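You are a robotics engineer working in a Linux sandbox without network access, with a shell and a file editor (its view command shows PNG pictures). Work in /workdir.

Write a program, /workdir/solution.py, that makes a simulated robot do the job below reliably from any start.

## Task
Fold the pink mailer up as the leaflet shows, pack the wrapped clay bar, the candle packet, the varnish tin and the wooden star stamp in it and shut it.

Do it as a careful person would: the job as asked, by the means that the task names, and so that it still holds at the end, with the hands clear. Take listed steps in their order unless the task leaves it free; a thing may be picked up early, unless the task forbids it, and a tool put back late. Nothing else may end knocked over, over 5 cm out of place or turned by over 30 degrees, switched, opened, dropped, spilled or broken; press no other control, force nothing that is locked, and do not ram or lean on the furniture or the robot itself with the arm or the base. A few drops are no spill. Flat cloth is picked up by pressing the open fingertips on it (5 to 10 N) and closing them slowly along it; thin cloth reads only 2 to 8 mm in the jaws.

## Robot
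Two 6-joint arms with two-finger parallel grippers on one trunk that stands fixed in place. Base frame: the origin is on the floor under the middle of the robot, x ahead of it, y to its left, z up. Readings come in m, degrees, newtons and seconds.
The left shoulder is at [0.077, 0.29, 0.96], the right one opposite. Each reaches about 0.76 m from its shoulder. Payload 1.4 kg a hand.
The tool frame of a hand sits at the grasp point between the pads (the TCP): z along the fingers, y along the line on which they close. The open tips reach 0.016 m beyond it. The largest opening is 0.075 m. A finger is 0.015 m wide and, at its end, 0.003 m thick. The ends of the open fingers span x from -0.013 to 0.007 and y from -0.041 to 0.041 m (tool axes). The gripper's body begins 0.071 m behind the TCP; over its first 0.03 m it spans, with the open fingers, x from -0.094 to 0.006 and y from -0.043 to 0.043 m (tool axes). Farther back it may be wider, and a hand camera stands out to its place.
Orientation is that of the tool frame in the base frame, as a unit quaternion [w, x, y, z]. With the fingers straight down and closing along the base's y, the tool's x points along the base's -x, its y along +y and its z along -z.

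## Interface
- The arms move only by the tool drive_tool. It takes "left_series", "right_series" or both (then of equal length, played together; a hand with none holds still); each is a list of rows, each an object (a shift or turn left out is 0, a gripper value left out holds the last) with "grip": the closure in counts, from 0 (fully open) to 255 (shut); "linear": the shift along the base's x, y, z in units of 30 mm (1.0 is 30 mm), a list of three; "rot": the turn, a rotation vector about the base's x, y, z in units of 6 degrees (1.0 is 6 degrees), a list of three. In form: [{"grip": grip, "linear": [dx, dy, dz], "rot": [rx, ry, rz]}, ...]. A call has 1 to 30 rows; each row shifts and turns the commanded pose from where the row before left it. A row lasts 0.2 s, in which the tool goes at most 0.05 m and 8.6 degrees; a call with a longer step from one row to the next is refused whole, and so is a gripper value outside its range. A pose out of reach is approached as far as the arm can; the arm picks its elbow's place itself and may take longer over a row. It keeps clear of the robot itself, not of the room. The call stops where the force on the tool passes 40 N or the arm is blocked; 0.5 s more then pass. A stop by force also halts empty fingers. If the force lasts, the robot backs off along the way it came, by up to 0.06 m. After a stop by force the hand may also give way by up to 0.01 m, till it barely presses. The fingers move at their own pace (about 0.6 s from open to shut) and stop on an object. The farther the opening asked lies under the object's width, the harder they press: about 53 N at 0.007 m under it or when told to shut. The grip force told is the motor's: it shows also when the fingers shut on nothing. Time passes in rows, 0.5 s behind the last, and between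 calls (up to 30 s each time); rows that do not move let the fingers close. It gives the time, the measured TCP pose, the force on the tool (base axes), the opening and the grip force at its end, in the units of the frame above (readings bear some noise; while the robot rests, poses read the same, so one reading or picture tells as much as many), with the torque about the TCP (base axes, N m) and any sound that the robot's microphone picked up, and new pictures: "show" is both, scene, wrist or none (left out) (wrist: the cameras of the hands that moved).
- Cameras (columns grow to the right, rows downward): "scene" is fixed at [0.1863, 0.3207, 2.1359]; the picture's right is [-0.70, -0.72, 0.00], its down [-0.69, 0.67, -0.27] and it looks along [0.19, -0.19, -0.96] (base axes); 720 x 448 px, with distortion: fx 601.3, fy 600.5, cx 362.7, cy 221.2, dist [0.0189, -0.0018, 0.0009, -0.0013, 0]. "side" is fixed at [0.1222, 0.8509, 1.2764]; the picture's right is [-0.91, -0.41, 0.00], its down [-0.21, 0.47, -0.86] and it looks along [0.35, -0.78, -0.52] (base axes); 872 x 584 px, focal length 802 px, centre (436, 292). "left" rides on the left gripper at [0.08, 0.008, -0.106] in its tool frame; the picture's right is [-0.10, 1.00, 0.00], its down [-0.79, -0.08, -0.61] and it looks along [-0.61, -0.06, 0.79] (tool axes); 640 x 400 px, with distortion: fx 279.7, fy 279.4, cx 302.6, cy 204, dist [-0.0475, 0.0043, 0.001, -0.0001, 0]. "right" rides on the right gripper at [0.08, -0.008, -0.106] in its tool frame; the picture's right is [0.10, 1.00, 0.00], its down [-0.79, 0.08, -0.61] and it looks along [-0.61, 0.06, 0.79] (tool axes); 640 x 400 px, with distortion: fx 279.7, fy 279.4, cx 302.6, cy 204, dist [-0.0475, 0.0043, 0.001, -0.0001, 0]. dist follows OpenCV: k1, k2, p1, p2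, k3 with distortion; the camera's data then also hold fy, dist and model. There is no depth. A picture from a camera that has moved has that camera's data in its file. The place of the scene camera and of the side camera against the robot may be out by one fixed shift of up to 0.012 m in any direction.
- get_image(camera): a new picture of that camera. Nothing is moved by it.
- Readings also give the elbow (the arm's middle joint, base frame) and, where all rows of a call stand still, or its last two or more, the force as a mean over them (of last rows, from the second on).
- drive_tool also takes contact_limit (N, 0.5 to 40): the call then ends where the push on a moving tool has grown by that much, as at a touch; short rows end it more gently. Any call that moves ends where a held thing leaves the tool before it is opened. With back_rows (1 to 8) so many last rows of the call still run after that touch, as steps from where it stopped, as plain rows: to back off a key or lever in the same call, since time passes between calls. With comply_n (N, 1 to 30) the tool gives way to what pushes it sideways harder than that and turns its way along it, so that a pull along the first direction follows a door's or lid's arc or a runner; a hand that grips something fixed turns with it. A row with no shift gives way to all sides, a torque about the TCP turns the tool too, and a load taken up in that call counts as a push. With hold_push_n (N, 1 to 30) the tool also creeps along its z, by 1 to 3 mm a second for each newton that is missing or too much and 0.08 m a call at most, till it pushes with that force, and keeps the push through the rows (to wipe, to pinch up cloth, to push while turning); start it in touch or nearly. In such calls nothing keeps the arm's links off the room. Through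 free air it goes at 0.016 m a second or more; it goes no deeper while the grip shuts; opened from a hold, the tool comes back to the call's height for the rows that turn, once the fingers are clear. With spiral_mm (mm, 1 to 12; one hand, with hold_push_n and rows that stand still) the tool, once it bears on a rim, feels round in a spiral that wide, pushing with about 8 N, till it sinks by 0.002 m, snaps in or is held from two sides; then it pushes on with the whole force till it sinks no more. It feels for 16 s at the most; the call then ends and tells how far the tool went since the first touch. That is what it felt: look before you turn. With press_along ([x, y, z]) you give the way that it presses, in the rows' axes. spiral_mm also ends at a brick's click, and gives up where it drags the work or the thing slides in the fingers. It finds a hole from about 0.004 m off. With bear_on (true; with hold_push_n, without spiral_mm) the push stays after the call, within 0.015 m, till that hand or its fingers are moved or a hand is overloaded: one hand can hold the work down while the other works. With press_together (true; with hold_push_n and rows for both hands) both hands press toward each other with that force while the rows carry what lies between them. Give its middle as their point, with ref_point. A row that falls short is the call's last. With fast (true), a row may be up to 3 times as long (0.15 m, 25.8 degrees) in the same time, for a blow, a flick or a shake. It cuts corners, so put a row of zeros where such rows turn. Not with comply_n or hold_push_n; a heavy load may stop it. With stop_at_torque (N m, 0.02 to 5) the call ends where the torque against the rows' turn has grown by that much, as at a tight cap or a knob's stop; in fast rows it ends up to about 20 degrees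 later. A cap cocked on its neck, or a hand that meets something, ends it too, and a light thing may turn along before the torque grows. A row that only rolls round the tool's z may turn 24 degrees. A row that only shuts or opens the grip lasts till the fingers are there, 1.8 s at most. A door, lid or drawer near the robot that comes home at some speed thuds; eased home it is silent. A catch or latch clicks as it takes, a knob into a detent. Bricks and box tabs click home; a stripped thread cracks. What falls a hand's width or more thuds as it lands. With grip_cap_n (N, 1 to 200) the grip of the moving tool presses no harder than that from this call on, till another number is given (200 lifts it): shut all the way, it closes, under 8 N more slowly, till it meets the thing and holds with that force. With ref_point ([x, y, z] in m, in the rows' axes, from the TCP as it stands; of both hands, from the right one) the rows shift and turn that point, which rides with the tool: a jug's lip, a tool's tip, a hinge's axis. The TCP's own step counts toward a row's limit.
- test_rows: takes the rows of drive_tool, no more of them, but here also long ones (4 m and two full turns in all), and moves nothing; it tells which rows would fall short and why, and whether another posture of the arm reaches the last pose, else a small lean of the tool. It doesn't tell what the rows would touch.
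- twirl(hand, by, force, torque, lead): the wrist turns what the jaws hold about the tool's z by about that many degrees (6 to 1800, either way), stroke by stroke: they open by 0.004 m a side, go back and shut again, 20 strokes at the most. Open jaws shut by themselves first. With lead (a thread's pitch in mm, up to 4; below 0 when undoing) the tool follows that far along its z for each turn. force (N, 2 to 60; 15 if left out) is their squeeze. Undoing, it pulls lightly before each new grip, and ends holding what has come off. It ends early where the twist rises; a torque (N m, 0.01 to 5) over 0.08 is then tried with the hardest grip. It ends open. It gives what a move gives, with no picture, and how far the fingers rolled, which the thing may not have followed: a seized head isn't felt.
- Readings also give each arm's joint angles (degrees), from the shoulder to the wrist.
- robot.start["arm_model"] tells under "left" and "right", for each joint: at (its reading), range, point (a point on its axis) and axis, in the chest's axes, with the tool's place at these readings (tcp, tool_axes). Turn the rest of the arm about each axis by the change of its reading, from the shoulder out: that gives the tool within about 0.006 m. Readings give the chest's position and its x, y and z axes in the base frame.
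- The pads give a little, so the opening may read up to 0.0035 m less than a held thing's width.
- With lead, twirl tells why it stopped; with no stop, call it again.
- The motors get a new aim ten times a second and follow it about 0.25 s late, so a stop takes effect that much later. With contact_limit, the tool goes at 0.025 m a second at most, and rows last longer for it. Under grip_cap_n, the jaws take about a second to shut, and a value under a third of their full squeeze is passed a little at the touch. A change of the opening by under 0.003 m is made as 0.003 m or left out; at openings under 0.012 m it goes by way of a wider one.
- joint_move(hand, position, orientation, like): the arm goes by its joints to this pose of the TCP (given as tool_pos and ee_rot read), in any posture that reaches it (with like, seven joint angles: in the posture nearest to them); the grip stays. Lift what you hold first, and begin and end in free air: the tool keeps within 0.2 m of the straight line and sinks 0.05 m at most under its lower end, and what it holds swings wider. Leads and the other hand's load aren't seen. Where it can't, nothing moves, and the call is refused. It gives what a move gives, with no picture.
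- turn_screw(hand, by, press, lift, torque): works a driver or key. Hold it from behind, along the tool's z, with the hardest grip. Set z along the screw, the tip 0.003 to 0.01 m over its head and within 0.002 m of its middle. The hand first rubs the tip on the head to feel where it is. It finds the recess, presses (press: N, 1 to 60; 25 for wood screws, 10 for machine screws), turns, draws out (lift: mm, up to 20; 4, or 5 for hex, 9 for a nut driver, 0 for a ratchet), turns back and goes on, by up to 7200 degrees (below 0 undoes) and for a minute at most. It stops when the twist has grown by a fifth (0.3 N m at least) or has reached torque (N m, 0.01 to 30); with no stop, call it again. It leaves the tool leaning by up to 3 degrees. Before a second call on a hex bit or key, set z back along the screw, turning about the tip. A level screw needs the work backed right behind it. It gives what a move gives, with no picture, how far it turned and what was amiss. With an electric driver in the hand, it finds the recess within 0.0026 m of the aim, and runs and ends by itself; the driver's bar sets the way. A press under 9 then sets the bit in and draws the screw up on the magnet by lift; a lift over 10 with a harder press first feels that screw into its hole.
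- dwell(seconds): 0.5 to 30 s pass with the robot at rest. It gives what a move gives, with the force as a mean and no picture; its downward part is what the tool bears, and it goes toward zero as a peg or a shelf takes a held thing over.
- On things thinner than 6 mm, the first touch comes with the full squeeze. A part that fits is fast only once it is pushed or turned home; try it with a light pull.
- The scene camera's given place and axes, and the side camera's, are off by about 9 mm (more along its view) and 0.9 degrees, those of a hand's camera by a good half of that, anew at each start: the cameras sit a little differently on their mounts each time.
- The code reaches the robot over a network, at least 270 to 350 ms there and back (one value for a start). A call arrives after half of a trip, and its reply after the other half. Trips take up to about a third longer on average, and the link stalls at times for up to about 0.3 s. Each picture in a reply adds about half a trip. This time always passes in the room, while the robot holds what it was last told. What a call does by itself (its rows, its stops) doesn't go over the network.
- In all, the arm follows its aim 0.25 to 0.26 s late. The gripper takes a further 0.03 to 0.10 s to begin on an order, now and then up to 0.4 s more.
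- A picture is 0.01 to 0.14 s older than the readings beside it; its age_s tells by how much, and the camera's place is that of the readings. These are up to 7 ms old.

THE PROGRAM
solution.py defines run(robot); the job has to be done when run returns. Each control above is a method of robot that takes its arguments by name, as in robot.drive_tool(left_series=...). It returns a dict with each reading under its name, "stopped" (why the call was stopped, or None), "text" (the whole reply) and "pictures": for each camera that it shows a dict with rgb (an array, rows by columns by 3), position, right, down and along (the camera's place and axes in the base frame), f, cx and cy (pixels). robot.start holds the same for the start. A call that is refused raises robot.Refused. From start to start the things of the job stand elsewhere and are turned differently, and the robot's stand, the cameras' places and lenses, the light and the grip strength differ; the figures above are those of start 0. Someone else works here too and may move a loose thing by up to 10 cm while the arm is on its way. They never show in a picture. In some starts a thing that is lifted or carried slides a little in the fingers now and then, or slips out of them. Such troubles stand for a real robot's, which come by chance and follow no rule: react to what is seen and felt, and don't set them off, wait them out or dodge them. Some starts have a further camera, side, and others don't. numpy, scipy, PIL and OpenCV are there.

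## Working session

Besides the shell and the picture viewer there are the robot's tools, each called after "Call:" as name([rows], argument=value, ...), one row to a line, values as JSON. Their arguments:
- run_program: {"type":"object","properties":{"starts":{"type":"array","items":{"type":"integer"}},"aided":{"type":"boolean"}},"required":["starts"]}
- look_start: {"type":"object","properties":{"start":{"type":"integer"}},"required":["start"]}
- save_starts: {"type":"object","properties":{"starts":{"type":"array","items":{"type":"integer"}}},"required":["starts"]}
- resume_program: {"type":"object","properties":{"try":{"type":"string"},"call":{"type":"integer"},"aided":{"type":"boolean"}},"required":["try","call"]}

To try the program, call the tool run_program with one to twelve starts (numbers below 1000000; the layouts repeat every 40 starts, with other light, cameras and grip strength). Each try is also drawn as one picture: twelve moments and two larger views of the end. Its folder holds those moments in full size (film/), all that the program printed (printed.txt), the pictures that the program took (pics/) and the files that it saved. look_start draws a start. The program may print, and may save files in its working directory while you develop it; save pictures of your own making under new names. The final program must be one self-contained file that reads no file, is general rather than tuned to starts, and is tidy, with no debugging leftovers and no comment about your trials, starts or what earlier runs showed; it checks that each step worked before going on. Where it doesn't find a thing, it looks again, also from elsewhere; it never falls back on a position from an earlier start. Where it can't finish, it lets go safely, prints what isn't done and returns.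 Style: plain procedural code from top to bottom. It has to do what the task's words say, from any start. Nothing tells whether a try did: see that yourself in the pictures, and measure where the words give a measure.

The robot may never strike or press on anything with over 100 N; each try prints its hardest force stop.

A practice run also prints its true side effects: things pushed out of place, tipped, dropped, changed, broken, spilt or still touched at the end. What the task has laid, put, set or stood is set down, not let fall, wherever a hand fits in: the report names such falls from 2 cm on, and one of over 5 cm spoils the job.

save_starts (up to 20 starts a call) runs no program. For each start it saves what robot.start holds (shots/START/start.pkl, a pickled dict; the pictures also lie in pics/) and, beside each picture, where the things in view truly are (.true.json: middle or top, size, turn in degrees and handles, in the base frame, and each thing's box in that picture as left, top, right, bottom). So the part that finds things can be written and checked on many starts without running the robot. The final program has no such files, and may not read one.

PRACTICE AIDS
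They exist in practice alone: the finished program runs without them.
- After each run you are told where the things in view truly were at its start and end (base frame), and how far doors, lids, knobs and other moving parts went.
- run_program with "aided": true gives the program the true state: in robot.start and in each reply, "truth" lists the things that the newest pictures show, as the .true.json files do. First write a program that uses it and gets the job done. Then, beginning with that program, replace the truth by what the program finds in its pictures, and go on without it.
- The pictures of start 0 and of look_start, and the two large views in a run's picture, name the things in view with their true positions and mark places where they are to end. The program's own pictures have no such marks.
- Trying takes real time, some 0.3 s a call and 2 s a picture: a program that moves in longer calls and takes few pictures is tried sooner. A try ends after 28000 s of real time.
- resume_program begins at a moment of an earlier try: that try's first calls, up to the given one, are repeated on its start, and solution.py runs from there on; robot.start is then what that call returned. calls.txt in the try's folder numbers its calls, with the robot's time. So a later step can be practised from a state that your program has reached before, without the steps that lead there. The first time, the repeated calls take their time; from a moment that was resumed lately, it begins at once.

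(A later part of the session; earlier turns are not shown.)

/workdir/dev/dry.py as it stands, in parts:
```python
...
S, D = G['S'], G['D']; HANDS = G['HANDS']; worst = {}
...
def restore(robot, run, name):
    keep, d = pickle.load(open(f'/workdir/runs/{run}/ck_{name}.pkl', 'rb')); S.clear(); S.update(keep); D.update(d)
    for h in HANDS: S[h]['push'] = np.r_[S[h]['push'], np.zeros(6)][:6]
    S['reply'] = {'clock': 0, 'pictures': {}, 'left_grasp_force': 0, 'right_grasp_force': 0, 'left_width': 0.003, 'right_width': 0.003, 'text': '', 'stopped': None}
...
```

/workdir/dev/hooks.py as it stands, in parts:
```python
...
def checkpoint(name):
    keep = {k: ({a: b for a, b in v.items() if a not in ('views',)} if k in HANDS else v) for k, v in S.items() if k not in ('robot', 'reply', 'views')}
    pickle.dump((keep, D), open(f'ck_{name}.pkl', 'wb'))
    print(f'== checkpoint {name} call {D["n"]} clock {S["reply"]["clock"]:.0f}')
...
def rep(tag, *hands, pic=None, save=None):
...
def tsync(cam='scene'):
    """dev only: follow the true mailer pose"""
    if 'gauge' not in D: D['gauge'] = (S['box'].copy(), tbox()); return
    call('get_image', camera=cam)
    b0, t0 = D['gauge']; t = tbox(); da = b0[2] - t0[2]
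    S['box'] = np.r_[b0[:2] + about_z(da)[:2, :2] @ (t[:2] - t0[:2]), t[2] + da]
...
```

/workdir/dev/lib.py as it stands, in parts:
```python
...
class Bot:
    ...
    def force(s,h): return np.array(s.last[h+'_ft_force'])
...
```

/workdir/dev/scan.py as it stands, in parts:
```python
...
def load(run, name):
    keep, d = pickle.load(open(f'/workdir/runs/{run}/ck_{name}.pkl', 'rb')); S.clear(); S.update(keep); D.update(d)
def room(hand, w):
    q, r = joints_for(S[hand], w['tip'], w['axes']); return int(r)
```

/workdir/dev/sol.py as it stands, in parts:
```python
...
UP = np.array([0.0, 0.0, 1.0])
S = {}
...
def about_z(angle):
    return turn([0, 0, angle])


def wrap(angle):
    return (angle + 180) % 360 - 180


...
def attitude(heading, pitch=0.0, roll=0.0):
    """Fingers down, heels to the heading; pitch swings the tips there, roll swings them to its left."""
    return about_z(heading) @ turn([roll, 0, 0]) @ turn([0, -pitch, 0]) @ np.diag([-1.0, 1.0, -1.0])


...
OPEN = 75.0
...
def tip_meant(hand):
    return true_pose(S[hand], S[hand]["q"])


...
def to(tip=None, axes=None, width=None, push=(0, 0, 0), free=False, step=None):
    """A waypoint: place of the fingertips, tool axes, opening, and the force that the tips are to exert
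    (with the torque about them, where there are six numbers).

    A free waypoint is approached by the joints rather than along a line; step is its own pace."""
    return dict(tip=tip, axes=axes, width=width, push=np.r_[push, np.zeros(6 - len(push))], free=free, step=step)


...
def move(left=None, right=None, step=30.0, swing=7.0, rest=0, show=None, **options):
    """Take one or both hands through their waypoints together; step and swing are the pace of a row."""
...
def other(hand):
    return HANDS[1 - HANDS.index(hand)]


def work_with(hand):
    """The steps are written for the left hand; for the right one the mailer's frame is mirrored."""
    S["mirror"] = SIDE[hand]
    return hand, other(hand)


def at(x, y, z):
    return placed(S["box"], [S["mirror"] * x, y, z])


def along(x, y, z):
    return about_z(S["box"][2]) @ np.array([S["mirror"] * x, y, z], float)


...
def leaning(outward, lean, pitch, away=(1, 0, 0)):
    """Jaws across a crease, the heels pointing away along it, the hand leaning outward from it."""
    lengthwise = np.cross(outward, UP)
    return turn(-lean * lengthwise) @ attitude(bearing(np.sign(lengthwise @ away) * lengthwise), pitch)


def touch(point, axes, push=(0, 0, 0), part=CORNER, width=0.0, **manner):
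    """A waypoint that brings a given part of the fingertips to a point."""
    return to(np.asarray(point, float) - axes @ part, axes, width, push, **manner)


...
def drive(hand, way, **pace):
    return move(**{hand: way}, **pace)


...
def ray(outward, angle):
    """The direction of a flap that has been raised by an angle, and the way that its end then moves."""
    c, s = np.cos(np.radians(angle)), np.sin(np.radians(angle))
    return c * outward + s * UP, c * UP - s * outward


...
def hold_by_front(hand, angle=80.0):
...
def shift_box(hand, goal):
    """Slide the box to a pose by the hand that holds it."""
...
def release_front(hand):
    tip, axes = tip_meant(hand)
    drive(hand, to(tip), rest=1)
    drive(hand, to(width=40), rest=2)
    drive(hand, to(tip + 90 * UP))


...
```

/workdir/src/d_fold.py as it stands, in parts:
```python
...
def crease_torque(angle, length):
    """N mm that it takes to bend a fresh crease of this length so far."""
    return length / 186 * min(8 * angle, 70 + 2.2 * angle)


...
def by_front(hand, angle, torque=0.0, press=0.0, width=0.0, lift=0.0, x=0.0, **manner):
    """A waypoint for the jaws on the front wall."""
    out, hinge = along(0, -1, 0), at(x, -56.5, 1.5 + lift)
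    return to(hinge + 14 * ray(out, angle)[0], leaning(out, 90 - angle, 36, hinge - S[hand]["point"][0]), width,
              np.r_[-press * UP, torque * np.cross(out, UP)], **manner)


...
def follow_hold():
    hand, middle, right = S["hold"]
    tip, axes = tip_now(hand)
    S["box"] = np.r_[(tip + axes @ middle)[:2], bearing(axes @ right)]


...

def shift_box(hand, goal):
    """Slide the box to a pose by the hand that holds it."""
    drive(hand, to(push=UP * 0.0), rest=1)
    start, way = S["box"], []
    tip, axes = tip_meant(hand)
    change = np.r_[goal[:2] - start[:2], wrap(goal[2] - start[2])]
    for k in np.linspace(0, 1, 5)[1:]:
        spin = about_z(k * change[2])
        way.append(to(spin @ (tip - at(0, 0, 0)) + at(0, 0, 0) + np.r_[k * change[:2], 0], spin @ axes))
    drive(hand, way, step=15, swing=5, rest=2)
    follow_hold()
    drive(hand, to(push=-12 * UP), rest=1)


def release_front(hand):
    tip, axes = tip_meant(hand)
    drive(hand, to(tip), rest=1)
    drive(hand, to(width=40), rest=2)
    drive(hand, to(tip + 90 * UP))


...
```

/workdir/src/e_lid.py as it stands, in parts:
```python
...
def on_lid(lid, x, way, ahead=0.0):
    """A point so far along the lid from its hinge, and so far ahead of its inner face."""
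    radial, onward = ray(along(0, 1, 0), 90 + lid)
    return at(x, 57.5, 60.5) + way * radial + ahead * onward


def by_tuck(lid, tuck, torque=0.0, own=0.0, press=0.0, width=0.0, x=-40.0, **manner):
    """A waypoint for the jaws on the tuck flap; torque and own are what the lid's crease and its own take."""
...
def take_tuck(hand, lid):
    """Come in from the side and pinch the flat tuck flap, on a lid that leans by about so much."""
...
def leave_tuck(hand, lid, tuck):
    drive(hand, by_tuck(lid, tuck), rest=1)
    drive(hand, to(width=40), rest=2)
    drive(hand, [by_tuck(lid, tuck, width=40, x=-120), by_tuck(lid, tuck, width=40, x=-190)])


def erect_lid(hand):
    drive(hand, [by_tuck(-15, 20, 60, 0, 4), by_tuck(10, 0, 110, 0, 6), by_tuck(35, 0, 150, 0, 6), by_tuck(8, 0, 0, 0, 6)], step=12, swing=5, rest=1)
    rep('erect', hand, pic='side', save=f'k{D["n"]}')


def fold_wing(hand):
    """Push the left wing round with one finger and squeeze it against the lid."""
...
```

```bash
cd /workdir; cat dev/hooks.py dev/build.py dev/dry.py dev/scan.py dev/e1.py dev/e2.py dev/e3.py dev/e_pack.py; cat runs/068*/out.txt | sed -E 's/ R\[[^]]*\]//g; s/ +/ /g; s/ (RT|RI|RO|RFE|RBE|LFE|LBE|LT|LI|LO|F|B)=[0-9]+//g'; ls runs/068*/
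```

```text
# ======================= DEV
import sys, os, pickle, time
np.set_printoptions(precision=1, suppress=True, linewidth=220)
SHORT={'left wall top':'LT','left inner wall':'LI','left outer wall':'LO','left front ear':'LFE','left back ear':'LBE','front wall':'F','back wall':'B','left lid wing':'LW','right front ear':'RFE','lid':'LID','tuck flap':'TK','right lid wing':'RW','right back ear':'RBE','right outer wall':'RO','right wall top':'RT','right inner wall':'RI'}
D = dict(n=0, T={}, seen=[], quiet=True)
_call = call
def call(name, **arguments):
    reply = _call(name, **arguments)
    D['n'] += 1
    if reply.get('pictures') and reply.get('truth'):
        D['seen'] = [t['name'] for t in reply['truth']]
        for t in reply['truth']: D['T'][t['name']] = t
    ex = [l for l in reply['text'].split('\n') if l and not l.startswith(('left_','right_','clock','chest','left joints','right joints'))]
    ex = [l for l in ex if not l.startswith('stops so far')]
    if name != 'get_image' and ex: print('   !', D['n'], name, ' '.join(ex)[:260])
    return reply
def dev_start(robot):
    sys.stdout = open('out.txt', 'w', buffering=1)
    for t in robot.start.get('truth') or []: D['T'][t['name']] = t
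def checkpoint(name):
    keep = {k: ({a: b for a, b in v.items() if a not in ('views',)} if k in HANDS else v) for k, v in S.items() if k not in ('robot', 'reply', 'views')}
    pickle.dump((keep, D), open(f'ck_{name}.pkl', 'wb'))
    print(f'== checkpoint {name} call {D["n"]} clock {S["reply"]["clock"]:.0f}')
def restore(robot, run, name):
    sys.stdout = open('out.txt', 'w', buffering=1)
    keep, d = pickle.load(open(f'/workdir/runs/{run}/ck_{name}.pkl', 'rb'))
    S.clear(); S.update(keep); D.update(d); S.update(robot=robot, reply=robot.start)
    for h in HANDS: S[h]['push'] = np.r_[S[h]['push'], np.zeros(6)][:6]
    if 'clock' not in robot.start: call('dwell', seconds=0.5)
def tbox():
    m = D['T']['pink mailer']; return np.array([m['centre'][0]*1000, m['centre'][1]*1000, m['yaw']])
def angles():
    if 'pink mailer' not in D['T']: return ''
    m = D['T']['pink mailer']
    return f"M{tbox()} z{m['centre'][2]*1000-740:.0f} t{m['tilt']} " + ' '.join(f"{SHORT[n[12:]]}={D['T'][n]['now']:.0f}" for n in D['seen'] if n[12:] in SHORT and abs(D['T'][n]['now']) > 0.5)
def local(p, box=None):
    box = S['box'] if box is None else box
    return (np.asarray(p) - [box[0], box[1], TABLE]) @ about_z(box[2])
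def felt(h):
    arm = S[h]; q = read_joints(h); place, axes, points, lines = chain(arm, q)
    J = np.cross(lines, place + axes @ TIP - points) / 1000
    tau = np.radians(arm['aim'] - q - arm['bias']) * STIFFNESS
    w = 1 / (np.radians(arm['dead']) * STIFFNESS)
    return np.linalg.lstsq(J * w[:, None], tau * w, rcond=None)[0]
def rep(tag, *hands, pic=None, save=None):
    if pic:
        for c in pic.split():
            p = call('get_image', camera=c)['pictures'][c]
            if save: cv2.imwrite(f'{save}_{c}.png', p['rgb'][:, :, ::-1])
    o = f"[{D['n']}] {tag}"
    for h in hands:
        t, a = tip_now(h); m, b = tip_meant(h); Q = about_z(S['box'][2])
        o += f" |{h[0]} {local(t)} e{(t-m)@Q} F{(felt(h)@Q).round().astype(int)} R{(np.array(S['reply'][h+'_ft_force'])@Q).round().astype(int)} w{S['reply'][h+'_width']*1000:.0f}"
    print(o, '|', angles() if pic else '')
def B(x, y, z): return placed(S['box'], [x, y, z])
def V(x, y, z): return about_z(S['box'][2]) @ np.array([x, y, z], float)
def A(heading, pitch=0, roll=0): return attitude(S['box'][2] + heading, pitch, roll)
def fin(p, axes, side, width, push=(0,0,0), free=False, x=6.0):
    """waypoint that puts a corner of one finger (side=+-1: tool y) at p (mailer frame)"""
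    return to(B(*p) - axes @ [x, side * (width / 2 + 1.5), 0], axes, width, V(*push), free)
def fin_now(h, side, x=6.0):
    t, a = tip_now(h); return local(t + a @ [x, side * (S['reply'][h + '_width'] * 500 + 1.5), 0])
def arc(c, r, a):
    return c + r * np.cos(np.radians(a)), 1.5 + r * np.sin(np.radians(a))
def tsync(cam='scene'):
    """dev only: follow the true mailer pose"""
    if 'gauge' not in D: D['gauge'] = (S['box'].copy(), tbox()); return
    call('get_image', camera=cam)
    b0, t0 = D['gauge']; t = tbox(); da = b0[2] - t0[2]
    S['box'] = np.r_[b0[:2] + about_z(da)[:2, :2] @ (t[:2] - t0[:2]), t[2] + da]
_send = send
def send(aims, show=None, **options):
    ok = _send(aims, show, **options)
    if not ok and not D.get('tolerant'): raise RuntimeError('move fell short')
    return ok
def snap(cam, name):
    if cam in S['reply']['pictures']: cv2.imwrite(name + '.png', S['reply']['pictures'][cam]['rgb'][:, :, ::-1])
import sys,glob
src=''.join(open(f).read() for f in sorted(glob.glob('/workdir/src/*.py')))
open('/workdir/dev/sol.py','w').write(src)
if len(sys.argv)>1:
    src+=open('/workdir/dev/hooks.py').read()+open(sys.argv[1]).read()
open('/workdir/solution.py','w').write(src)
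"""dry run of solution.py (with hooks + experiment): perfect robot, reports joint room and ball gaps"""
import sys, pickle, os, numpy as np, traceback
os.makedirs('/workdir/tmp/dry', exist_ok=True); os.chdir('/workdir/tmp/dry')
G = {'__name__': 'x'}; exec(compile(open('/workdir/solution.py').read(), 'solution.py', 'exec'), G)
S, D = G['S'], G['D']; HANDS = G['HANDS']; worst = {}
def note(k, v, tag):
    if v < worst.get(k, (1e9,))[0]: worst[k] = (round(float(v), 1), tag)
def restore(robot, run, name):
    keep, d = pickle.load(open(f'/workdir/runs/{run}/ck_{name}.pkl', 'rb')); S.clear(); S.update(keep); D.update(d)
    for h in HANDS: S[h]['push'] = np.r_[S[h]['push'], np.zeros(6)][:6]
    S['reply'] = {'clock': 0, 'pictures': {}, 'left_grasp_force': 0, 'right_grasp_force': 0, 'left_width': 0.003, 'right_width': 0.003, 'text': '', 'stopped': None}
def where():
    return '>'.join(f'{f.name}:{f.lineno}' for f in traceback.extract_stack() if f.filename == 'solution.py' and f.name not in ('move', 'drive', 'send'))[-70:]
def send(aims, show=None, **options):
    tag = where(); qs = {h: S[h].get('dry', S[h]['aim']) for h in HANDS}; ws = {h: S[h]['width'] for h in HANDS}
    for poses in zip(*aims.values()):
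        for h, (p, a, w) in zip(aims, poses):
            qs[h] = G['solve'](S[h], p, a, qs[h])[0]; ws[h] = w; S[h]['dry'] = qs[h]; S[h]['sent'] = (p, a)
            room = np.minimum(qs[h] - S[h]['limits'][:, 0], S[h]['limits'][:, 1] - qs[h]); note(f'room {h} J{room.argmin()+1}', room.min(), tag) if room.min() < 8 else 0
        b = {h: G['balls'](S[h], qs[h], ws[h]) for h in HANDS}
        g = G['gap_between'](*b.values()); i = np.unravel_index(g.argmin(), g.shape)
        if g.min() < 25: note(f'arms {tag[-30:]}', g.min(), str(tuple(map(int, i)))+str([G['local'](b[h][k,:3]).round() for h,k in zip(HANDS,i)]))
        for h in aims:
            low = b[h][6:][b[h][6:, 2] - b[h][6:, 3] < 925]
            if len(low) and (low[:, 0] - low[:, 3]).min() < 185: note(f'body {h}', (low[:, 0] - low[:, 3]).min() - 170, tag)
    D['rows'] = D.get('rows', 0) + len(next(iter(aims.values())))
    for h in aims:
        t = G['balls'](S[h], S[h]['q'], S[h]['width'])[:-22]
        if (t[:, 2] - t[:, 3]).min() < 750: note(f'table {h}', (t[:, 2] - t[:, 3]).min() - 740, tag)
    return True
_plan = G['plan_leg']
def plan_leg(arm, start, goal, count):
    try: return _plan(arm, start, goal, count)
    except G['GiveUp']:
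        tip = goal['tip'] if goal['tip'] is not None else G['true_pose'](arm, start[0])[0]
        ax = goal['axes'] if goal['axes'] is not None else G['true_pose'](arm, start[0])[1]
        print('unreachable', G['local'](tip), G['joints_for'](arm, tip, ax), 'from', start[0]); raise
G['plan_leg'] = plan_leg
nothing = lambda *a, **k: None
G.update(restore=restore, send=send, rep=nothing, tsync=nothing, checkpoint=nothing, learn_friction=nothing, anchor=nothing, angles=lambda: '', call=lambda *a, **k: S['reply'],
         read_joints=lambda h: S[h]['q'].copy(), felt=lambda h: np.zeros(3), DRY=True, print=nothing)
try: G['run'](None)
except Exception as e: print('FAIL', repr(e), [f'{f.name}:{f.lineno}' for f in traceback.extract_tb(e.__traceback__)][1:])
print('rows', D.get('rows'))
for k, v in worst.items(): print(' ', k, v)
"""exec with: from dev.scan import *  -> library in globals, S restored from a checkpoint"""
import pickle, numpy as np
exec(compile(open('/workdir/solution.py').read(), 'solution.py', 'exec'), globals())
def load(run, name):
    keep, d = pickle.load(open(f'/workdir/runs/{run}/ck_{name}.pkl', 'rb')); S.clear(); S.update(keep); D.update(d)
def room(hand, w):
    q, r = joints_for(S[hand], w['tip'], w['axes']); return int(r)
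def run(robot):
    dev_start(robot)
    set_up_arms(robot)
    for h in HANDS: anchor(h)
    stand_aside(*HANDS)
    scene = look('scene')
    box, share = search_blank(scene)
    box = fit_blank([scene], box)
    print('scene', box, share, tbox())
    S['box'] = survey(box)
    print('hand', S['box'], tbox(), [S[h]['dead'].round(2).tolist() for h in HANDS], [S[h]['bias'].round(2).tolist() for h in HANDS])
    pickle.dump({h: [{k: (v.astype(np.uint8) if k=='rgb' else v) for k, v in w.items() if k not in ('pink','grey')} for w in S[h]['views']] for h in HANDS}, open('views.pkl','wb'))
    checkpoint('cal')
def run(robot):
    restore(robot,'009_start13','cal'); tsync(); S['edge']=352+S['box'][0]-tbox()[0]
    goal=np.array([S['edge']+130,-80,0.])
    for k in range(4):
        slide_blank(goal); o=S['box']
        tsync('scene'); print('meant',o,'true',S['box'])
        if abs(wrap(S['box'][2]))<5: break
    checkpoint('B')
    rep('',pic='scene side',save='B')
def chk(tag):
    a=S['box'].copy(); tsync(); print('   box',tag,a,'err',a-S['box'])
def run(robot):
    restore(robot,'066_start13','packed')
    holder, hand = work_with('left')
    take_tuck(holder,-35); erect_lid(holder); chk('erect')
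    work_with('right'); fold_wing(hand); chk('wing')
    checkpoint('right')
    work_with('left'); leave_tuck(holder,8,0); chk('left go')
    holder, hand = work_with('right')
    take_tuck(holder,8); drive(holder, by_tuck(8,0,0,0,6), rest=1)
    work_with('left'); fold_wing(hand); chk('wing')
    checkpoint('wings')
def true_item(name):
    b0, t0 = D['gauge']; t = D['T'][name]; da = b0[2]-t0[2]
    c = np.array(t['centre'][:2])*1000
    return np.r_[b0[:2] + about_z(da)[:2,:2] @ (c - t0[:2]), TABLE], t['yaw']+da
def run(robot):
    restore(robot,'064_start13','walls')
    for name,hand,w,sym,spot in (('wrapped clay bar','left',40,180,(-47,4)),('candle packet','left',30,180,(2,4)),('varnish tin','right',39,1,(50,25)),('wooden star stamp','right',34,90,(50,-20))):
        call('get_image',camera='scene')
        c,yaw = true_item(name)
        b = bearing(c - S[hand]['point'][0])
        hd = b + ((yaw-b+sym/2)%sym - sym/2)
        pitch = 26 if distance(hand,c)>480 else 20
        ax = attitude(hd,pitch)
        print(name,c,yaw,hd,b)
        drive(hand, [to(placed(S['box'],[-SIDE[hand]*230,-30,110]), attitude(0,20), free=True), to(c+110*UP, ax, w+22, free=True)], step=45, swing=8)
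        drive(hand, [to(c+40*UP), to(c+8*UP,step=8)], rest=2)
        drive(hand, to(width=0), rest=9, grip_cap_n=20)
        rep(f'grip {S["reply"][hand + "_grasp_force"]}',hand)
        drive(hand, to(c+45*UP),rest=1)
        rep('up',hand)
        p = placed(S['box'],[*spot,3]); ax = attitude(S['box'][2]+90,pitch)
        drive(hand, [to(placed(S['box'],[-SIDE[hand]*230,-5,50]), ax), to(placed(S['box'],[-SIDE[hand]*150,-5,88])), to(p+85*UP), to(p+25*UP,step=15), to(p+8*UP, push=-2*UP, step=4)], rest=2)
        rep('down',hand)
        drive(hand, to(width=w+8), rest=3, grip_cap_n=200)
        drive(hand, to(p+110*UP), step=15)
        if name[0] in 'cw' and name[1]!='r': stand_aside(hand)
    tsync()
    for n in ('wrapped clay bar','candle packet','varnish tin','wooden star stamp'):
        t=D['T'][n]; print(n, local(np.array(t['centre'])*1000, tbox()), wrap(t['yaw']-tbox()[2]))
    rep('',pic='side scene',save='E'); checkpoint('packed')
[364] astride |l [-42.5 129.7 164.8] e[-2.4 -2.3 -2.1] F[ 1 1 -2] w75 | M[446. 8. -85.] z1 t0 TK=1 LID=-40
[366] pinch |l [-39.5 134.1 170.9] e[0.5 2.1 3.9] F[ 1 1 -3] w2 | M[454. 8. -85.] z3 t2 TK=51 LID=-40
[368] erect |l [-42.9 59.7 193. ] e[-2.9 20.3 4.3] F[ 0 -3 -6] w2 | M[426. 6. -83.] z1 t0 TK=30 LID=-19
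 box erect [446.1 -3.2 -86.7] err [20.1 1.4 -2. ]
[374] wing |r [118.5 52.2 115.3] e[ 2.5 -1.8 -5.3] F[-2 -1 0] w50 |l [-40.9 79.9 193.4] e[-2.7 19.1 4.7] F[ 0 -2 -6] w2 | M[424. 8. -83.] z1 t0 RW=9 TK=30 LID=-20
[377] wing |r [103.4 49.5 115.9] e[-0.6 -1.5 -4.2] F[-2 0 0] w70 |l [-41. 80. 193.1] e[-2.8 19.1 4.4] F[ 0 -2 -6] w2 | M[424. 8. -83.] z1 t0 RW=4 TK=30 LID=-19
[380] wing |r [ 79.7 52.9 121.4] e[-4.3 4.8 1.7] F[-2 0 0] w70 |l [-40.8 78.7 192.7] e[-2.6 17.9 4. ] F[ 0 -2 -6] w2 | M[423. 8. -84.] z1 t0 RW=2 TK=30 LID=-19
[383] wing |r [ 71.3 56.4 123.4] e[ 1.2 10.3 4. ] F[-5 1 -3] w60 |l [-40.6 77.8 193.2] e[-2.4 16.9 4.5] F[ 0 -2 -6] w2 | M[422. 9. -85.] z1 t0 RW=1 TK=29 LID=-19
[386] wing |r [ 70.7 63.5 124.2] e[12.7 24.3 5.7] F[-8 -1 -5] w36 |l [-40.6 75.2 193.2] e[-2.4 14.3 4.5] F[ 1 -1 -7] w2 | M[417. 10. -86.] z1 t0 RW=1 TK=29 LID=-19
[389] crimp |r [ 72.1 65.6 127.1] e[14.1 19.5 7.7] F[-5 -1 -5] w2 | M[441. 12. -86.] z17 t16 TK=-4 LID=27
[392] free |r [192. 49.3 118.2] e[-0. 2.2 -1.4] F[ 1 -1 0] w56 | M[441. 9. -86.] z16 t14 TK=4 RW=2 LID=20
 box wing [426.1 -4.6 -84.7] err [-15.1 -2.6 3. ]
== checkpoint right call 393 clock 718
 box left go [441.2 -2.1 -87.7] err [ 3. -0.1 0. ]
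[400] astride |r [ 40. 35.8 182.6] e[ 0. -3.6 -6.6] F[-1 1 -2] w75 | M[438. 9. -86.] z1 t0 TK=11 RW=2
[402] pinch |r [ 38.8 40.6 184.2] e[-1.2 1.4 -5. ] F[ 0 0 -1] w2 | M[437. 10. -86.] z1 t0 TK=4 RW=1 LID=6
[408] wing |l [-117. 59.2 123.3] e[-1. 5.2 2.7] F[ 2 -2 -2] w50 |r [ 41.1 35.3 181.4] e[ 1.1 -4.1 -7.3] F[ 0 1 -5] w2 | M[435. 9. -85.] z1 t0 LW=18 TK=-4 RW=1 LID=9
[411] wing |l [-110.1 56.1 122.7] e[-6. 5.1 2.5] F[ 5 0 -3] w70 |r [ 41.2 34.3 180.9] e[ 1.1 -5.1 -7.8] F[ 0 1 -5] w2 | M[435. 9. -85.] z1 t0 LW=43 TK=-4 RW=1 LID=9
[414] wing |l [-80.8 44.5 121.4] e[ 3.2 -3.6 1.7] F[ 3 1 -1] w70 |r [ 41.1 35.5 182. ] e[ 1.1 -3.9 -6.7] F[ 0 1 -5] w2 | M[435. 9. -85.] z2 t0 LW=102 TK=-3 RW=1 LID=8
[417] wing |l [-64.7 46.1 126.2] e[5.3 0. 6.8] F[ 3 2 -2] w60 |r [ 41. 38. 181.8] e[ 1. -1.4 -6.9] F[ 0 0 -5] w2 | M[436. 9. -86.] z2 t0 LW=131 TK=-1 LID=7 RW=1
[420] wing |l [-53.4 35.5 122.3] e[ 4.6 -3.7 3.9] F[ 3 1 -2] w36 |r [ 41.1 40.8 182.7] e[ 1.1 1.4 -6.1] F[ 0 0 -5] w2 | M[437. 10. -86.] z1 t0 LW=140 LID=6 RW=1
[423] crimp |l [-55.7 43.4 122.4] e[ 2.3 -2.7 3. ] F[-1 0 -1] w6 | M[436. 9. -86.] z2 t0 LW=172 TK=-1 LID=7 RW=1
[426] free |l [-192.1 48. 117.9] e[-0.1 0.9 -1.7] F[-1 -1 3] w56 | M[436. 9. -86.] z1 t0 TK=-1 RW=1 LID=7 LW=96
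 box wing [438.2 -2. -87.7] err [ 2. -0.1 0. ]
== checkpoint wings call 427 clock 758
calls.txt
ck_right.pkl
ck_wings.pkl
film
film.png
k363_side.png
k365_side.png
k367_side.png
k399_side.png
k401_side.png
out.txt
pics
printed.txt
solution.py
w372_scene.png
w372_side.png
w375_scene.png
w375_side.png
w378_scene.png
w378_side.png
w381_scene.png
w381_side.png
w384_scene.png
w384_side.png
w387_scene.png
w387_side.png
w390_scene.png
w390_side.png
w406_scene.png
w406_side.png
w409_scene.png
w409_side.png
w412_scene.png
w412_side.png
w415_scene.png
w415_side.png
w418_scene.png
w418_side.png
w421_scene.png
w421_side.png
w424_scene.png
w424_side.png
```

```bash
cd /workdir; export OMP_NUM_THREADS=1 OPENBLAS_NUM_THREADS=1
cat > tmp/s1.py <<'E'
import sys; sys.path.insert(0,'/workdir')
from dev.scan import *
load('066_start13','packed'); work_with('left')
for bx,by,yaw in ((430,0,-90),(480,0,-90),(400,0,-90),(430,0,-70),(430,0,-50),(480,0,-50)):
    S['box']=np.array([bx,by,yaw],float); print(S['box'])
    for lean in (25,35,45):
        print('  strut lean',lean,[ (p,room('left',to(at(0,58+20,15),leaning(along(0,1,0),lean,p,along(1,0,0))))) for p in (10,20,30,40,50)])
    for (y,z,lean) in ((0,150,25),(-10,130,0),(-25,90,-25),(-30,65,-10)):
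        print('  wedge',y,z,lean,[ (p,room('right',to(at(0,y,z),leaning(along(0,1,0),lean,p,along(-1,0,0))))) for p in (0,10,20,30,40,50)])
E
python3 tmp/s1.py
```

```text
[430.   0. -90.]
  strut lean 25 [(10, -90), (20, -90), (30, -90), (40, -90), (50, -90)]
  strut lean 35 [(10, -90), (20, -90), (30, -90), (40, -90), (50, -90)]
  strut lean 45 [(10, -90), (20, -90), (30, -90), (40, -90), (50, -90)]
  wedge 0 150 25 [(0, -90), (10, -90), (20, -90), (30, -10), (40, 13), (50, 29)]
  wedge -10 130 0 [(0, 9), (10, 23), (20, 35), (30, 46), (40, 54), (50, 45)]
  wedge -25 90 -25 [(0, 54), (10, 61), (20, 51), (30, 43), (40, 36), (50, 31)]
  wedge -30 65 -10 [(0, 40), (10, 52), (20, 63), (30, 54), (40, 47), (50, 40)]
[480.   0. -90.]
  strut lean 25 [(10, -90), (20, -90), (30, -90), (40, -90), (50, -90)]
  strut lean 35 [(10, -90), (20, -90), (30, -90), (40, -90), (50, -90)]
  strut lean 45 [(10, -90), (20, -90), (30, -90), (40, -90), (50, -90)]
  wedge 0 150 25 [(0, -90), (10, -90), (20, -90), (30, -90), (40, -90), (50, 10)]
  wedge -10 130 0 [(0, -90), (10, 10), (20, 26), (30, 38), (40, 49), (50, 44)]
  wedge -25 90 -25 [(0, 51), (10, 63), (20, 62), (30, 54), (40, 47), (50, 43)]
  wedge -30 65 -10 [(0, 34), (10, 47), (20, 58), (30, 67), (40, 59), (50, 49)]
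[400.   0. -90.]
  strut lean 25 [(10, -90), (20, -90), (30, -90), (40, -90), (50, 22)]
  strut lean 35 [(10, -90), (20, -90), (30, -90), (40, -90), (50, -90)]
  strut lean 45 [(10, -90), (20, -90), (30, -90), (40, -90), (50, -90)]
  wedge 0 150 25 [(0, -90), (10, -90), (20, -14), (30, 8), (40, 22), (50, 34)]
  wedge -10 130 0 [(0, 15), (10, 28), (20, 39), (30, 50), (40, 55), (50, 46)]
  wedge -25 90 -25 [(0, 54), (10, 56), (20, 46), (30, 37), (40, 30), (50, 25)]
  wedge -30 65 -10 [(0, 43), (10, 55), (20, 57), (30, 48), (40, 40), (50, 33)]
[430.   0. -70.]
  strut lean 25 [(10, -90), (20, -90), (30, -90), (40, 39), (50, 36)]
  strut lean 35 [(10, -90), (20, -90), (30, -90), (40, 7), (50, 30)]
  strut lean 45 [(10, -90), (20, -90), (30, -90), (40, -90), (50, 24)]
  wedge 0 150 25 [(0, -90), (10, -90), (20, -90), (30, -90), (40, -90), (50, -90)]
  wedge -10 130 0 [(0, 14), (10, 20), (20, 26), (30, 30), (40, 34), (50, 37)]
  wedge -25 90 -25 [(0, 59), (10, 53), (20, 48), (30, 45), (40, 43), (50, 41)]
  wedge -30 65 -10 [(0, 47), (10, 53), (20, 53), (30, 50), (40, 46), (50, 39)]
[430.   0. -50.]
  strut lean 25 [(10, -90), (20, 29), (30, 52), (40, 49), (50, 46)]
  strut lean 35 [(10, -90), (20, 10), (30, 42), (40, 40), (50, 38)]
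  strut lean 45 [(10, -90), (20, -90), (30, 30), (40, 32), (50, 31)]
  wedge 0 150 25 [(0, -90), (10, -90), (20, -90), (30, -90), (40, -90), (50, -90)]
  wedge -10 130 0 [(0, 17), (10, 17), (20, 15), (30, 12), (40, 7), (50, 0)]
  wedge -25 90 -25 [(0, 39), (10, 34), (20, 29), (30, 23), (40, 16), (50, 6)]
  wedge -30 65 -10 [(0, 39), (10, 34), (20, 29), (30, 24), (40, 17), (50, 8)]
[480.   0. -50.]
  strut lean 25 [(10, -90), (20, -90), (30, 30), (40, 48), (50, 45)]
  strut lean 35 [(10, -90), (20, -90), (30, -90), (40, 40), (50, 37)]
  strut lean 45 [(10, -90), (20, -90), (30, -90), (40, 31), (50, 30)]
  wedge 0 150 25 [(0, -90), (10, -90), (20, -90), (30, -90), (40, -90), (50, -90)]
  wedge -10 130 0 [(0, 6), (10, 4), (20, 0), (30, -90), (40, -90), (50, -90)]
  wedge -25 90 -25 [(0, 34), (10, 30), (20, 25), (30, 19), (40, 12), (50, 2)]
  wedge -30 65 -10 [(0, 34), (10, 30), (20, 25), (30, 20), (40, 13), (50, 5)]
```

```bash
cd /workdir; export OMP_NUM_THREADS=1 OPENBLAS_NUM_THREADS=1
cat >> src/e_lid.py <<'E'


def bend_tuck(hand):
    """Bend the tuck flap well past square, leaning the lid back for it, and leave the lid a little forward."""
    for lid, tuck, torque, own in ((-10, 40, -60, 135), (-24, 80, -110, 210), (-32, 117, -130, 280)):
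        drive(hand, by_tuck(lid, tuck, torque, own, 6), step=12, swing=5, rest=1)
        rep(f'tuck {tuck}', hand, other(hand), pic='side', save=f'k{D["n"]}')
    for lid, tuck, torque, own in ((-10, 75, 0, 50), (20, 62, 110, 0), (35, 50, 150, -40), (12, 60, 0, 0)):
        drive(hand, by_tuck(lid, tuck, torque, own, 4), step=12, swing=5, rest=1)
        rep(f'lid {lid}', hand, other(hand), pic='side', save=f'k{D["n"]}')


def prop(hand):
    """Stand one fingertip on the table behind the box, with the other against its back wall."""
    axes, part = leaning(along(0, 1, 0), 35, 44, along(1, 0, 0)), np.array([6.0, 0.0, 0.0])
    part[1] = np.sign(axes[:, 1] @ along(0, 1, 0)) * 27
    foot = at(0, 110, 0)
    drive(hand, touch(foot + along(-60, 50, 110), axes, part=part, width=50, free=True), step=45)
    drive(hand, [touch(foot + along(0, 20, 10), axes, part=part, width=50), touch(foot + 6 * UP, axes, part=part, width=50, step=5),
                 touch(foot, axes, -UP, part, 50, step=2.5), touch(foot, axes, -15 * UP, part, 50)], rest=1)
    rep('prop', hand, pic='side', save=f'k{D["n"]}')


def over_corner(lid, tuck, on_top, on_tuck, lean, force=(0.0, 0.0), spare=0.0, **manner):
    """A waypoint with one fingertip on the lid and the other on the tuck flap, so far from their crease."""
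    back = along(0, 1, 0)
    (radial, onward), (flap, inward) = ray(back, 90 + lid), ray(back, 90 + lid + tuck)
    corner = on_lid(lid, 0, 109.5)
    axes = leaning(back, lean, 30, along(1, 0, 0))
    across = axes[:, 1] * np.sign(axes[:, 1] @ back)
    front = corner + on_tuck * flap - (3 + spare) * inward
    width = min(OPEN, (front - corner + 3 * onward) @ onward / -(across @ onward) + spare)
    return touch(front + across * width / 2, axes, force[0] * onward + force[1] * inward, width=width, **manner)
E
cat > dev/e3.py <<'E'
def chk(tag):
    a=S['box'].copy(); tsync(); print('   box',tag,a,'err',a-S['box'])
def run(robot):
    restore(robot,'066_start13','packed')
    helper, hand = work_with('right'); hold_by_front(helper,89); shift_box(helper,np.array([425.,0,-78]))
    work_with('left'); take_tuck(hand,-38); erect_lid(hand); chk('erect')
    release_front(helper)
    work_with('right'); fold_wing(helper); chk('wing')
    checkpoint('right')
    work_with('left'); leave_tuck(hand,8,0); chk('left go')
    work_with('right')
    take_tuck(helper,8); drive(helper, by_tuck(8,0,0,0,6), rest=1)
    work_with('left'); fold_wing(hand); chk('wing')
    checkpoint('wings')
    hold_by_front(hand,89)
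    work_with('right'); bend_tuck(helper); leave_tuck(helper,12,60)
    rep('T1',pic='side scene',save='T1')
    release_front(hand); chk('T1')
    checkpoint('T1')
    work_with('left'); prop(hand)
    checkpoint('prop')
E
python3 dev/build.py dev/e3.py; python3 dev/dry.py
```

```text
unreachable [ 40.    0.2 166.2] (array([ 24.7,  32.6, 150.7, -89.8,  45.9, -82.1]), np.float64(-1.8497526036585867)) from [ 22.6  23.4 131.7 -47.5  43.2 -78.9]
FAIL GiveUp('a pose that the job needs is out of reach') ['run:1235', 'bend_tuck:1116', 'drive:711', 'move:241', '<genexpr>:241', 'leg_length:227', 'plan_leg:33', 'plan_leg:222']
rows 279
  arms run:1226>release_front:923 (17.7, '(25, 25)[array([-89.,   6., 273.]), array([-57., -34., 268.])]')
  arms run:1227>fold_wing:1098 (23.7, '(55, 25)[array([-68.,  28., 258.]), array([-26.,  -0., 246.])]')
  room right J4 (2.9, 'run:1231>take_tuck:1072')
  room right J6 (7.0, 'run:1227>fold_wing:1106')
  arms run:1234>hold_by_front:895 (11.2, '(44, 41)[array([ 16.,  15., 219.]), array([ 44.,  22., 215.])]')
  arms run:1234>hold_by_front:896 (8.4, '(17, 44)[array([  1., -20., 264.]), array([ 42.,  17., 273.])]')
  arms run:1234>hold_by_front:897 (6.0, '(17, 42)[array([  4.,  -7., 219.]), array([ 43.,  20., 235.])]')
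  arms run:1234>hold_by_front:902 (12.3, '(17, 41)[array([  0.,  -9., 203.]), array([ 44.,  22., 215.])]')
  arms run:1235>bend_tuck:1113 (7.2, '(17, 43)[array([ -8., -16., 170.]), array([ 44., -15., 175.])]')
  arms run:1235>bend_tuck:1116 (6.5, '(17, 41)[array([ -8., -16., 170.]), array([ 39., -11., 183.])]')
```

```bash
cd /workdir; export OMP_NUM_THREADS=1 OPENBLAS_NUM_THREADS=1
sed -i 's/out, hinge = along(0, -1, 0), at(x, -56.5, 1.5 + lift)/out, hinge = along(0, -1, 0), placed(S["box"], [-SIDE[hand] * x, -56.5, 1.5 + lift])/' src/d_fold.py
python3 dev/build.py dev/e3.py
cat > tmp/s1.py <<'E'
import sys; sys.path.insert(0,'/workdir')
from dev.scan import *
load('066_start13','packed'); work_with('right')
for bx,by,yaw in ((425,0,-78),(480,0,-78),(425,50,-78),(425,0,-90),(425,0,-60)):
    S['box']=np.array([bx,by,yaw],float); print(S['box'])
    for lid,tk in ((-40,117),(-32,117),(35,45),(35,50)):
        w=by_tuck(lid,tk)
        print('  ',lid,tk,[ (p,room('right',to(w['tip'],leaning(along(0,1,0),-lid-tk,p,along(1,0,0))))) for p in (25,35,45,55,65,75)])
E
python3 tmp/s1.py
```

```text
[425.   0. -78.]
   -40 117 [(25, 20), (35, 19), (45, 19), (55, 20), (65, 23), (75, 14)]
   -32 117 [(25, 5), (35, 4), (45, 4), (55, 7), (65, 10), (75, 14)]
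   35 45 [(25, -3), (35, -6), (45, -7), (55, -6), (65, -3), (75, 0)]
   35 50 [(25, -16), (35, -19), (45, -19), (55, -17), (65, -12), (75, -7)]
[480.   0. -78.]
   -40 117 [(25, 27), (35, 27), (45, 27), (55, 29), (65, 25), (75, 13)]
   -32 117 [(25, 12), (35, 12), (45, 13), (55, 16), (65, 20), (75, 13)]
   35 45 [(25, 3), (35, 1), (45, 1), (55, 3), (65, 7), (75, 11)]
   35 50 [(25, -7), (35, -8), (45, -8), (55, -5), (65, -1), (75, 3)]
[425.  50. -78.]
   -40 117 [(25, 25), (35, 22), (45, 21), (55, 22), (65, 24), (75, 20)]
   -32 117 [(25, 10), (35, 8), (45, 8), (55, 10), (65, 12), (75, 16)]
   35 45 [(25, 3), (35, 0), (45, -2), (55, -3), (65, -2), (75, 0)]
   35 50 [(25, -7), (35, -11), (45, -12), (55, -12), (65, -9), (75, -6)]
[425.   0. -90.]
   -40 117 [(25, 20), (35, 16), (45, 13), (55, 13), (65, 13), (75, 14)]
   -32 117 [(25, 4), (35, 1), (45, 0), (55, 0), (65, 2), (75, 5)]
   35 45 [(25, 1), (35, -5), (45, -10), (55, -13), (65, -13), (75, -12)]
   35 50 [(25, -11), (35, -17), (45, -21), (55, -22), (65, -21), (75, -18)]
[425.   0. -60.]
   -40 117 [(25, 25), (35, 27), (45, 30), (55, 22), (65, 10), (75, -48)]
   -32 117 [(25, 8), (35, 10), (45, 14), (55, 19), (65, 9), (75, -54)]
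   35 45 [(25, -1), (35, 1), (45, 7), (55, 16), (65, 5), (75, -12)]
   35 50 [(25, -14), (35, -11), (45, -6), (55, 1), (65, 4), (75, -21)]
```

```bash
cd /workdir; export OMP_NUM_THREADS=1 OPENBLAS_NUM_THREADS=1
python3 - <<'E'
import re
s=open('src/e_lid.py').read()
s=s.replace("((-10, 40, -60, 135), (-24, 80, -110, 210), (-32, 117, -130, 280))","((-10, 40, -60, 135), (-28, 85, -110, 210), (-42, 123, -140, 290))")
s=s.replace("((-10, 75, 0, 50), (20, 62, 110, 0), (35, 50, 150, -40), (12, 60, 0, 0))","((-15, 80, 0, 50), (14, 62, 100, -20), (2, 66, 0, 0))")
s=s[:s.index('def over_corner')]+'''def over_corner(lid, tuck, lean, spare=0.0, load=1.0, **manner):
    """A waypoint with one fingertip on the tuck flap and the other on the lid, or so far off it."""
    back = along(0, 1, 0)
    (radial, onward), (flap, inward) = ray(back, 90 + lid), ray(back, 90 + lid + tuck)
    corner = on_lid(lid, 0, 109.5)
    axes = leaning(back, lean, 30, along(1, 0, 0))
    across = axes[:, 1] * np.sign(axes[:, 1] @ back)
    front = corner + 35 * flap - 2 * inward
    width = min(OPEN, (front - corner + 2 * onward) @ onward / -(across @ onward) + spare)
    on_tuck = max(0.0, 5.3 * (tuck - 65)) / 35
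    on_top = max(0.0, crease_torque(lid, 164) - on_tuck * (35 + 109.5 * flap @ radial)) / 80
    return touch(front + across * width / 2, axes, load * (on_top * onward + on_tuck * inward), width=width, **manner)


def shut_lid(hand):
    start = over_corner(2, 66, 0, 12, 0)
    drive(hand, to(start["tip"] + 40 * UP, start["axes"], start["width"], free=True), step=45)
    for stage in ((2, 66, 0, 12), (20, 72, 0, 12), (36, 80, 0, 10), (45, 90, -8, 4), (50, 102, -16), (54, 113, -22), (62, 113, -22), (70, 111, -20)):
        drive(hand, over_corner(*stage), step=6, swing=4, rest=2)
        rep(f'close {stage}', hand, other(hand), pic='side', save=f'k{D["n"]}')
'''
open('src/e_lid.py','w').write(s)
s=open('src/d_fold.py').read()
s=s.replace('x=35','x=50')
open('src/d_fold.py','w').write(s)
E
cat > dev/e3.py <<'E'
def chk(tag):
    a=S['box'].copy(); tsync(); print('   box',tag,a,'err',a-S['box'])
def run(robot):
    restore(robot,'066_start13','packed')
    hand, helper = work_with('left'); hold_by_front(helper,89); shift_box(helper,np.array([425.,0,-76]))
    take_tuck(hand,-38); erect_lid(hand); chk('erect')
    release_front(helper)
    work_with('right'); fold_wing(helper); chk('wing')
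    checkpoint('right')
    work_with('left'); leave_tuck(hand,8,0); chk('left go')
    work_with('right')
    take_tuck(helper,8); drive(helper, by_tuck(8,0,0,0,6), rest=1)
    work_with('left'); fold_wing(hand); chk('wing')
    checkpoint('wings')
    hold_by_front(hand,89)
    work_with('right'); bend_tuck(helper); leave_tuck(helper,2,66)
    rep('T1',pic='side scene',save='T1')
    release_front(hand); chk('T1')
    checkpoint('T1')
    work_with('left'); drive(hand,[to(at(-230,-40,130),free=True,axes=attitude(-40,30))]); prop(hand)
    checkpoint('prop')
    work_with('right'); shut_lid(helper)
    checkpoint('entered')
E
python3 dev/build.py dev/e3.py; python3 dev/dry.py
```

```text
unreachable [192.   76.9 123.8] (array([   1.6,   65.3,   38.3,   88.5,   33.1, -111.3]), np.float64(-0.489809957856707)) from [ 28.6  23.8 102.4  41.1  55.5 -69. ]
FAIL GiveUp('a pose that the job needs is out of reach') ['run:1237', 'fold_wing:1098', 'drive:711', 'move:241', '<genexpr>:241', 'leg_length:227', 'plan_leg:33', 'plan_leg:222']
rows 101
```

```bash
cd /workdir; export OMP_NUM_THREADS=1 OPENBLAS_NUM_THREADS=1
python3 - <<'E'
s=open('src/d_fold.py').read()
a=s.index('def shift_box'); b=s.index('def release_front')
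s=s[:a]+'''def shift_box(goal, holder, *others):
    """Slide the box to a pose by the hand that holds it; any other hand on it goes along."""
    drive(holder, to(push=UP * 0.0), rest=1)
    change, ways = np.r_[goal[:2] - S["box"][:2], wrap(goal[2] - S["box"][2])], {}
    for hand in (holder, *others):
        tip, axes = tip_meant(hand)
        ways[hand] = [to(about_z(k * change[2]) @ (tip - at(0, 0, 0)) + at(0, 0, 0) + np.r_[k * change[:2], 0],
                         about_z(k * change[2]) @ axes) for k in np.linspace(0, 1, 5)[1:]]
    move(**ways, step=15, swing=5, rest=2)
    follow_hold()
    drive(holder, to(push=-12 * UP), rest=1)


'''+s[b:]
open('src/d_fold.py','w').write(s)
s=open('dev/e3.py').read()
s=s.replace("shift_box(helper,np.array([425.,0,-76]))","shift_box(np.array([430.,0,-90]),helper)")
s=s.replace("    hold_by_front(hand,89)\n","    hold_by_front(hand,89); shift_box(np.array([425.,0,-72]),hand,helper)\n")
open('dev/e3.py','w').write(s)
E
python3 dev/build.py dev/e3.py; python3 dev/dry.py
```

```text
unreachable [-55.7 140.3 128.9] (array([  7.4,  70.1,  29.6,  88.2,  35.8, -49.7]), -90.0) from [ 13.  -11.  139.6  27.4  76.9 -21.5]
FAIL GiveUp('a pose that the job needs is out of reach') ['run:1248', 'prop:1124', 'drive:711', 'move:241', '<genexpr>:241', 'leg_length:227', 'plan_leg:33', 'plan_leg:222']
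rows 328
  room left J4 (7.1, 'run:1234>take_tuck:1071')
  room right J6 (0.6, 'run:1244>leave_tuck:1081')
```

```bash
cd /workdir; export OMP_NUM_THREADS=1 OPENBLAS_NUM_THREADS=1
python3 - <<'E'
s=open('src/e_lid.py').read()
s=s.replace("along(-60, 50, 110)","along(-130, 10, 70)").replace("[by_tuck(lid, tuck, width=40, x=-120), by_tuck(lid, tuck, width=40, x=-190)]","[by_tuck(lid, tuck, width=40, x=-110), to(by_tuck(lid, tuck, x=-170)['tip'] + 20 * UP, by_tuck(lid, tuck / 3)['axes'])]")
open('src/e_lid.py','w').write(s)
E
python3 dev/build.py dev/e3.py; python3 dev/dry.py
```

```text
unreachable [  4.3 110.3  28.9] (array([ 14.3,  79.8,  30.9,  66.4,  35.8, -37.2]), -90.0) from [  2.1  64.4  48.4  83.3  36.6 -59.2]
FAIL GiveUp('a pose that the job needs is out of reach') ['run:1248', 'prop:1125', 'drive:711', 'move:241', '<genexpr>:241', 'leg_length:227', 'plan_leg:33', 'plan_leg:222']
rows 341
  room left J4 (4.0, 'run:1248>prop:1124')
  room right J6 (2.9, 'run:1244>leave_tuck:1081')
```

```bash
cd /workdir; export OMP_NUM_THREADS=1 OPENBLAS_NUM_THREADS=1
cat > tmp/s1.py <<'E'
import sys; sys.path.insert(0,'/workdir')
from dev.scan import *
load('066_start13','packed')
for bx,by,yaw in ((425,0,-72),(425,40,-72),(425,60,-80),(425,80,-90),(425,0,-62),(425,40,-62)):
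    S['box']=np.array([bx,by,yaw],float); print(S['box']); work_with('left')
    for lean in (18,25):
        print('  strut lean',lean,[ (p,[room('left',to(at(x,88,z),leaning(along(0,1,0),lean,p,along(1,0,0)))) for x,z in ((0,14),(-120,80))]) for p in (35,42,48)])
    work_with('right')
    print('  wedge',[room('right',over_corner(*s)) for s in ((2, 66, 0, 12), (20, 72, 0, 12), (36, 80, 0, 10), (45, 90, -8, 4), (50, 102, -16), (54, 113, -22), (62, 113, -22), (70, 111, -20))])
    print('  T1',[room('right',by_tuck(*s)) for s in ((8,0),(-10,40),(-28,85),(-42,123),(-15,80),(14,62))])
E
python3 tmp/s1.py
```

```text
[425.   0. -72.]
  strut lean 18 [(35, [35, 29]), (42, [45, 37]), (48, [41, 37])]
  strut lean 25 [(35, [13, 17]), (42, [37, 26]), (48, [37, 33])]
  wedge [4, 22, 32, 50, 53, 49, 47, 49]
  T1 [27, 33, 34, 18, 34, 18]
[425.  40. -72.]
  strut lean 18 [(35, [35, 25]), (42, [44, 31]), (48, [39, 37])]
  strut lean 25 [(35, [19, 13]), (42, [34, 19]), (48, [35, 25])]
  wedge [-90, 19, 31, 49, 58, 55, 54, 55]
  T1 [33, 36, 38, 19, 38, 17]
[425.  60. -80.]
  strut lean 18 [(35, [20, 8]), (42, [30, 13]), (48, [37, 16])]
  strut lean 25 [(35, [-90, -9]), (42, [11, -2]), (48, [24, 2])]
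  wedge [-90, 25, 36, 54, 66, 58, 57, 58]
  T1 [38, 43, 46, 16, 38, 13]
[425.  80. -90.]
  strut lean 18 [(35, [-90, -90]), (42, [-90, -90]), (48, [12, -90])]
  strut lean 25 [(35, [-90, -90]), (42, [-90, -90]), (48, [-90, -90])]
  wedge [-90, 30, 41, 57, 69, 64, 62, 63]
  T1 [45, 54, 44, 12, 34, 11]
[425.   0. -62.]
  strut lean 18 [(35, [51, 45]), (42, [48, 44]), (48, [45, 40])]
  strut lean 25 [(35, [42, 36]), (42, [43, 40]), (48, [40, 36])]
  wedge [-90, 12, 23, 41, 41, 41, 41, 41]
  T1 [2, 18, 22, 24, 24, 21]
[425.  40. -62.]
  strut lean 18 [(35, [50, 40]), (42, [46, 43]), (48, [43, 38])]
  strut lean 25 [(35, [40, 31]), (42, [41, 39]), (48, [38, 35])]
  wedge [-90, 8, 22, 42, 46, 46, 46, 46]
  T1 [6, 26, 29, 27, 28, 27]
```

```bash
cd /workdir; export OMP_NUM_THREADS=1 OPENBLAS_NUM_THREADS=1
python3 - <<'E'
s=open('src/e_lid.py').read()
s=s.replace("leaning(along(0, 1, 0), 35, 44, along(1, 0, 0))","leaning(along(0, 1, 0), 21, 45, along(1, 0, 0))").replace("* 27\n","* 35\n").replace("foot = at(0, 110, 0)","foot = at(0, 124, 0)").replace("width=50","width=66").replace("part, 50","part, 66")
s=s.replace("leaning(back, lean, 30, along(1, 0, 0))","leaning(back, lean, 36, along(1, 0, 0))").replace("(2, 66, 0, 12","(2, 66, -8, 12").replace("(20, 72, 0, 12), (36, 80, 0, 10)","(20, 72, -4, 12), (36, 80, -2, 10)")
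open('src/e_lid.py','w').write(s)
s=open('dev/e3.py').read()
s=s.replace("425.,0,-72","425.,0,-74")
open('dev/e3.py','w').write(s)
E
python3 dev/build.py dev/e3.py; python3 dev/dry.py
```

```text
rows 415
  room left J4 (7.1, 'run:1234>take_tuck:1071')
  room right J6 (6.2, 'run:1244>leave_tuck:1081')
```

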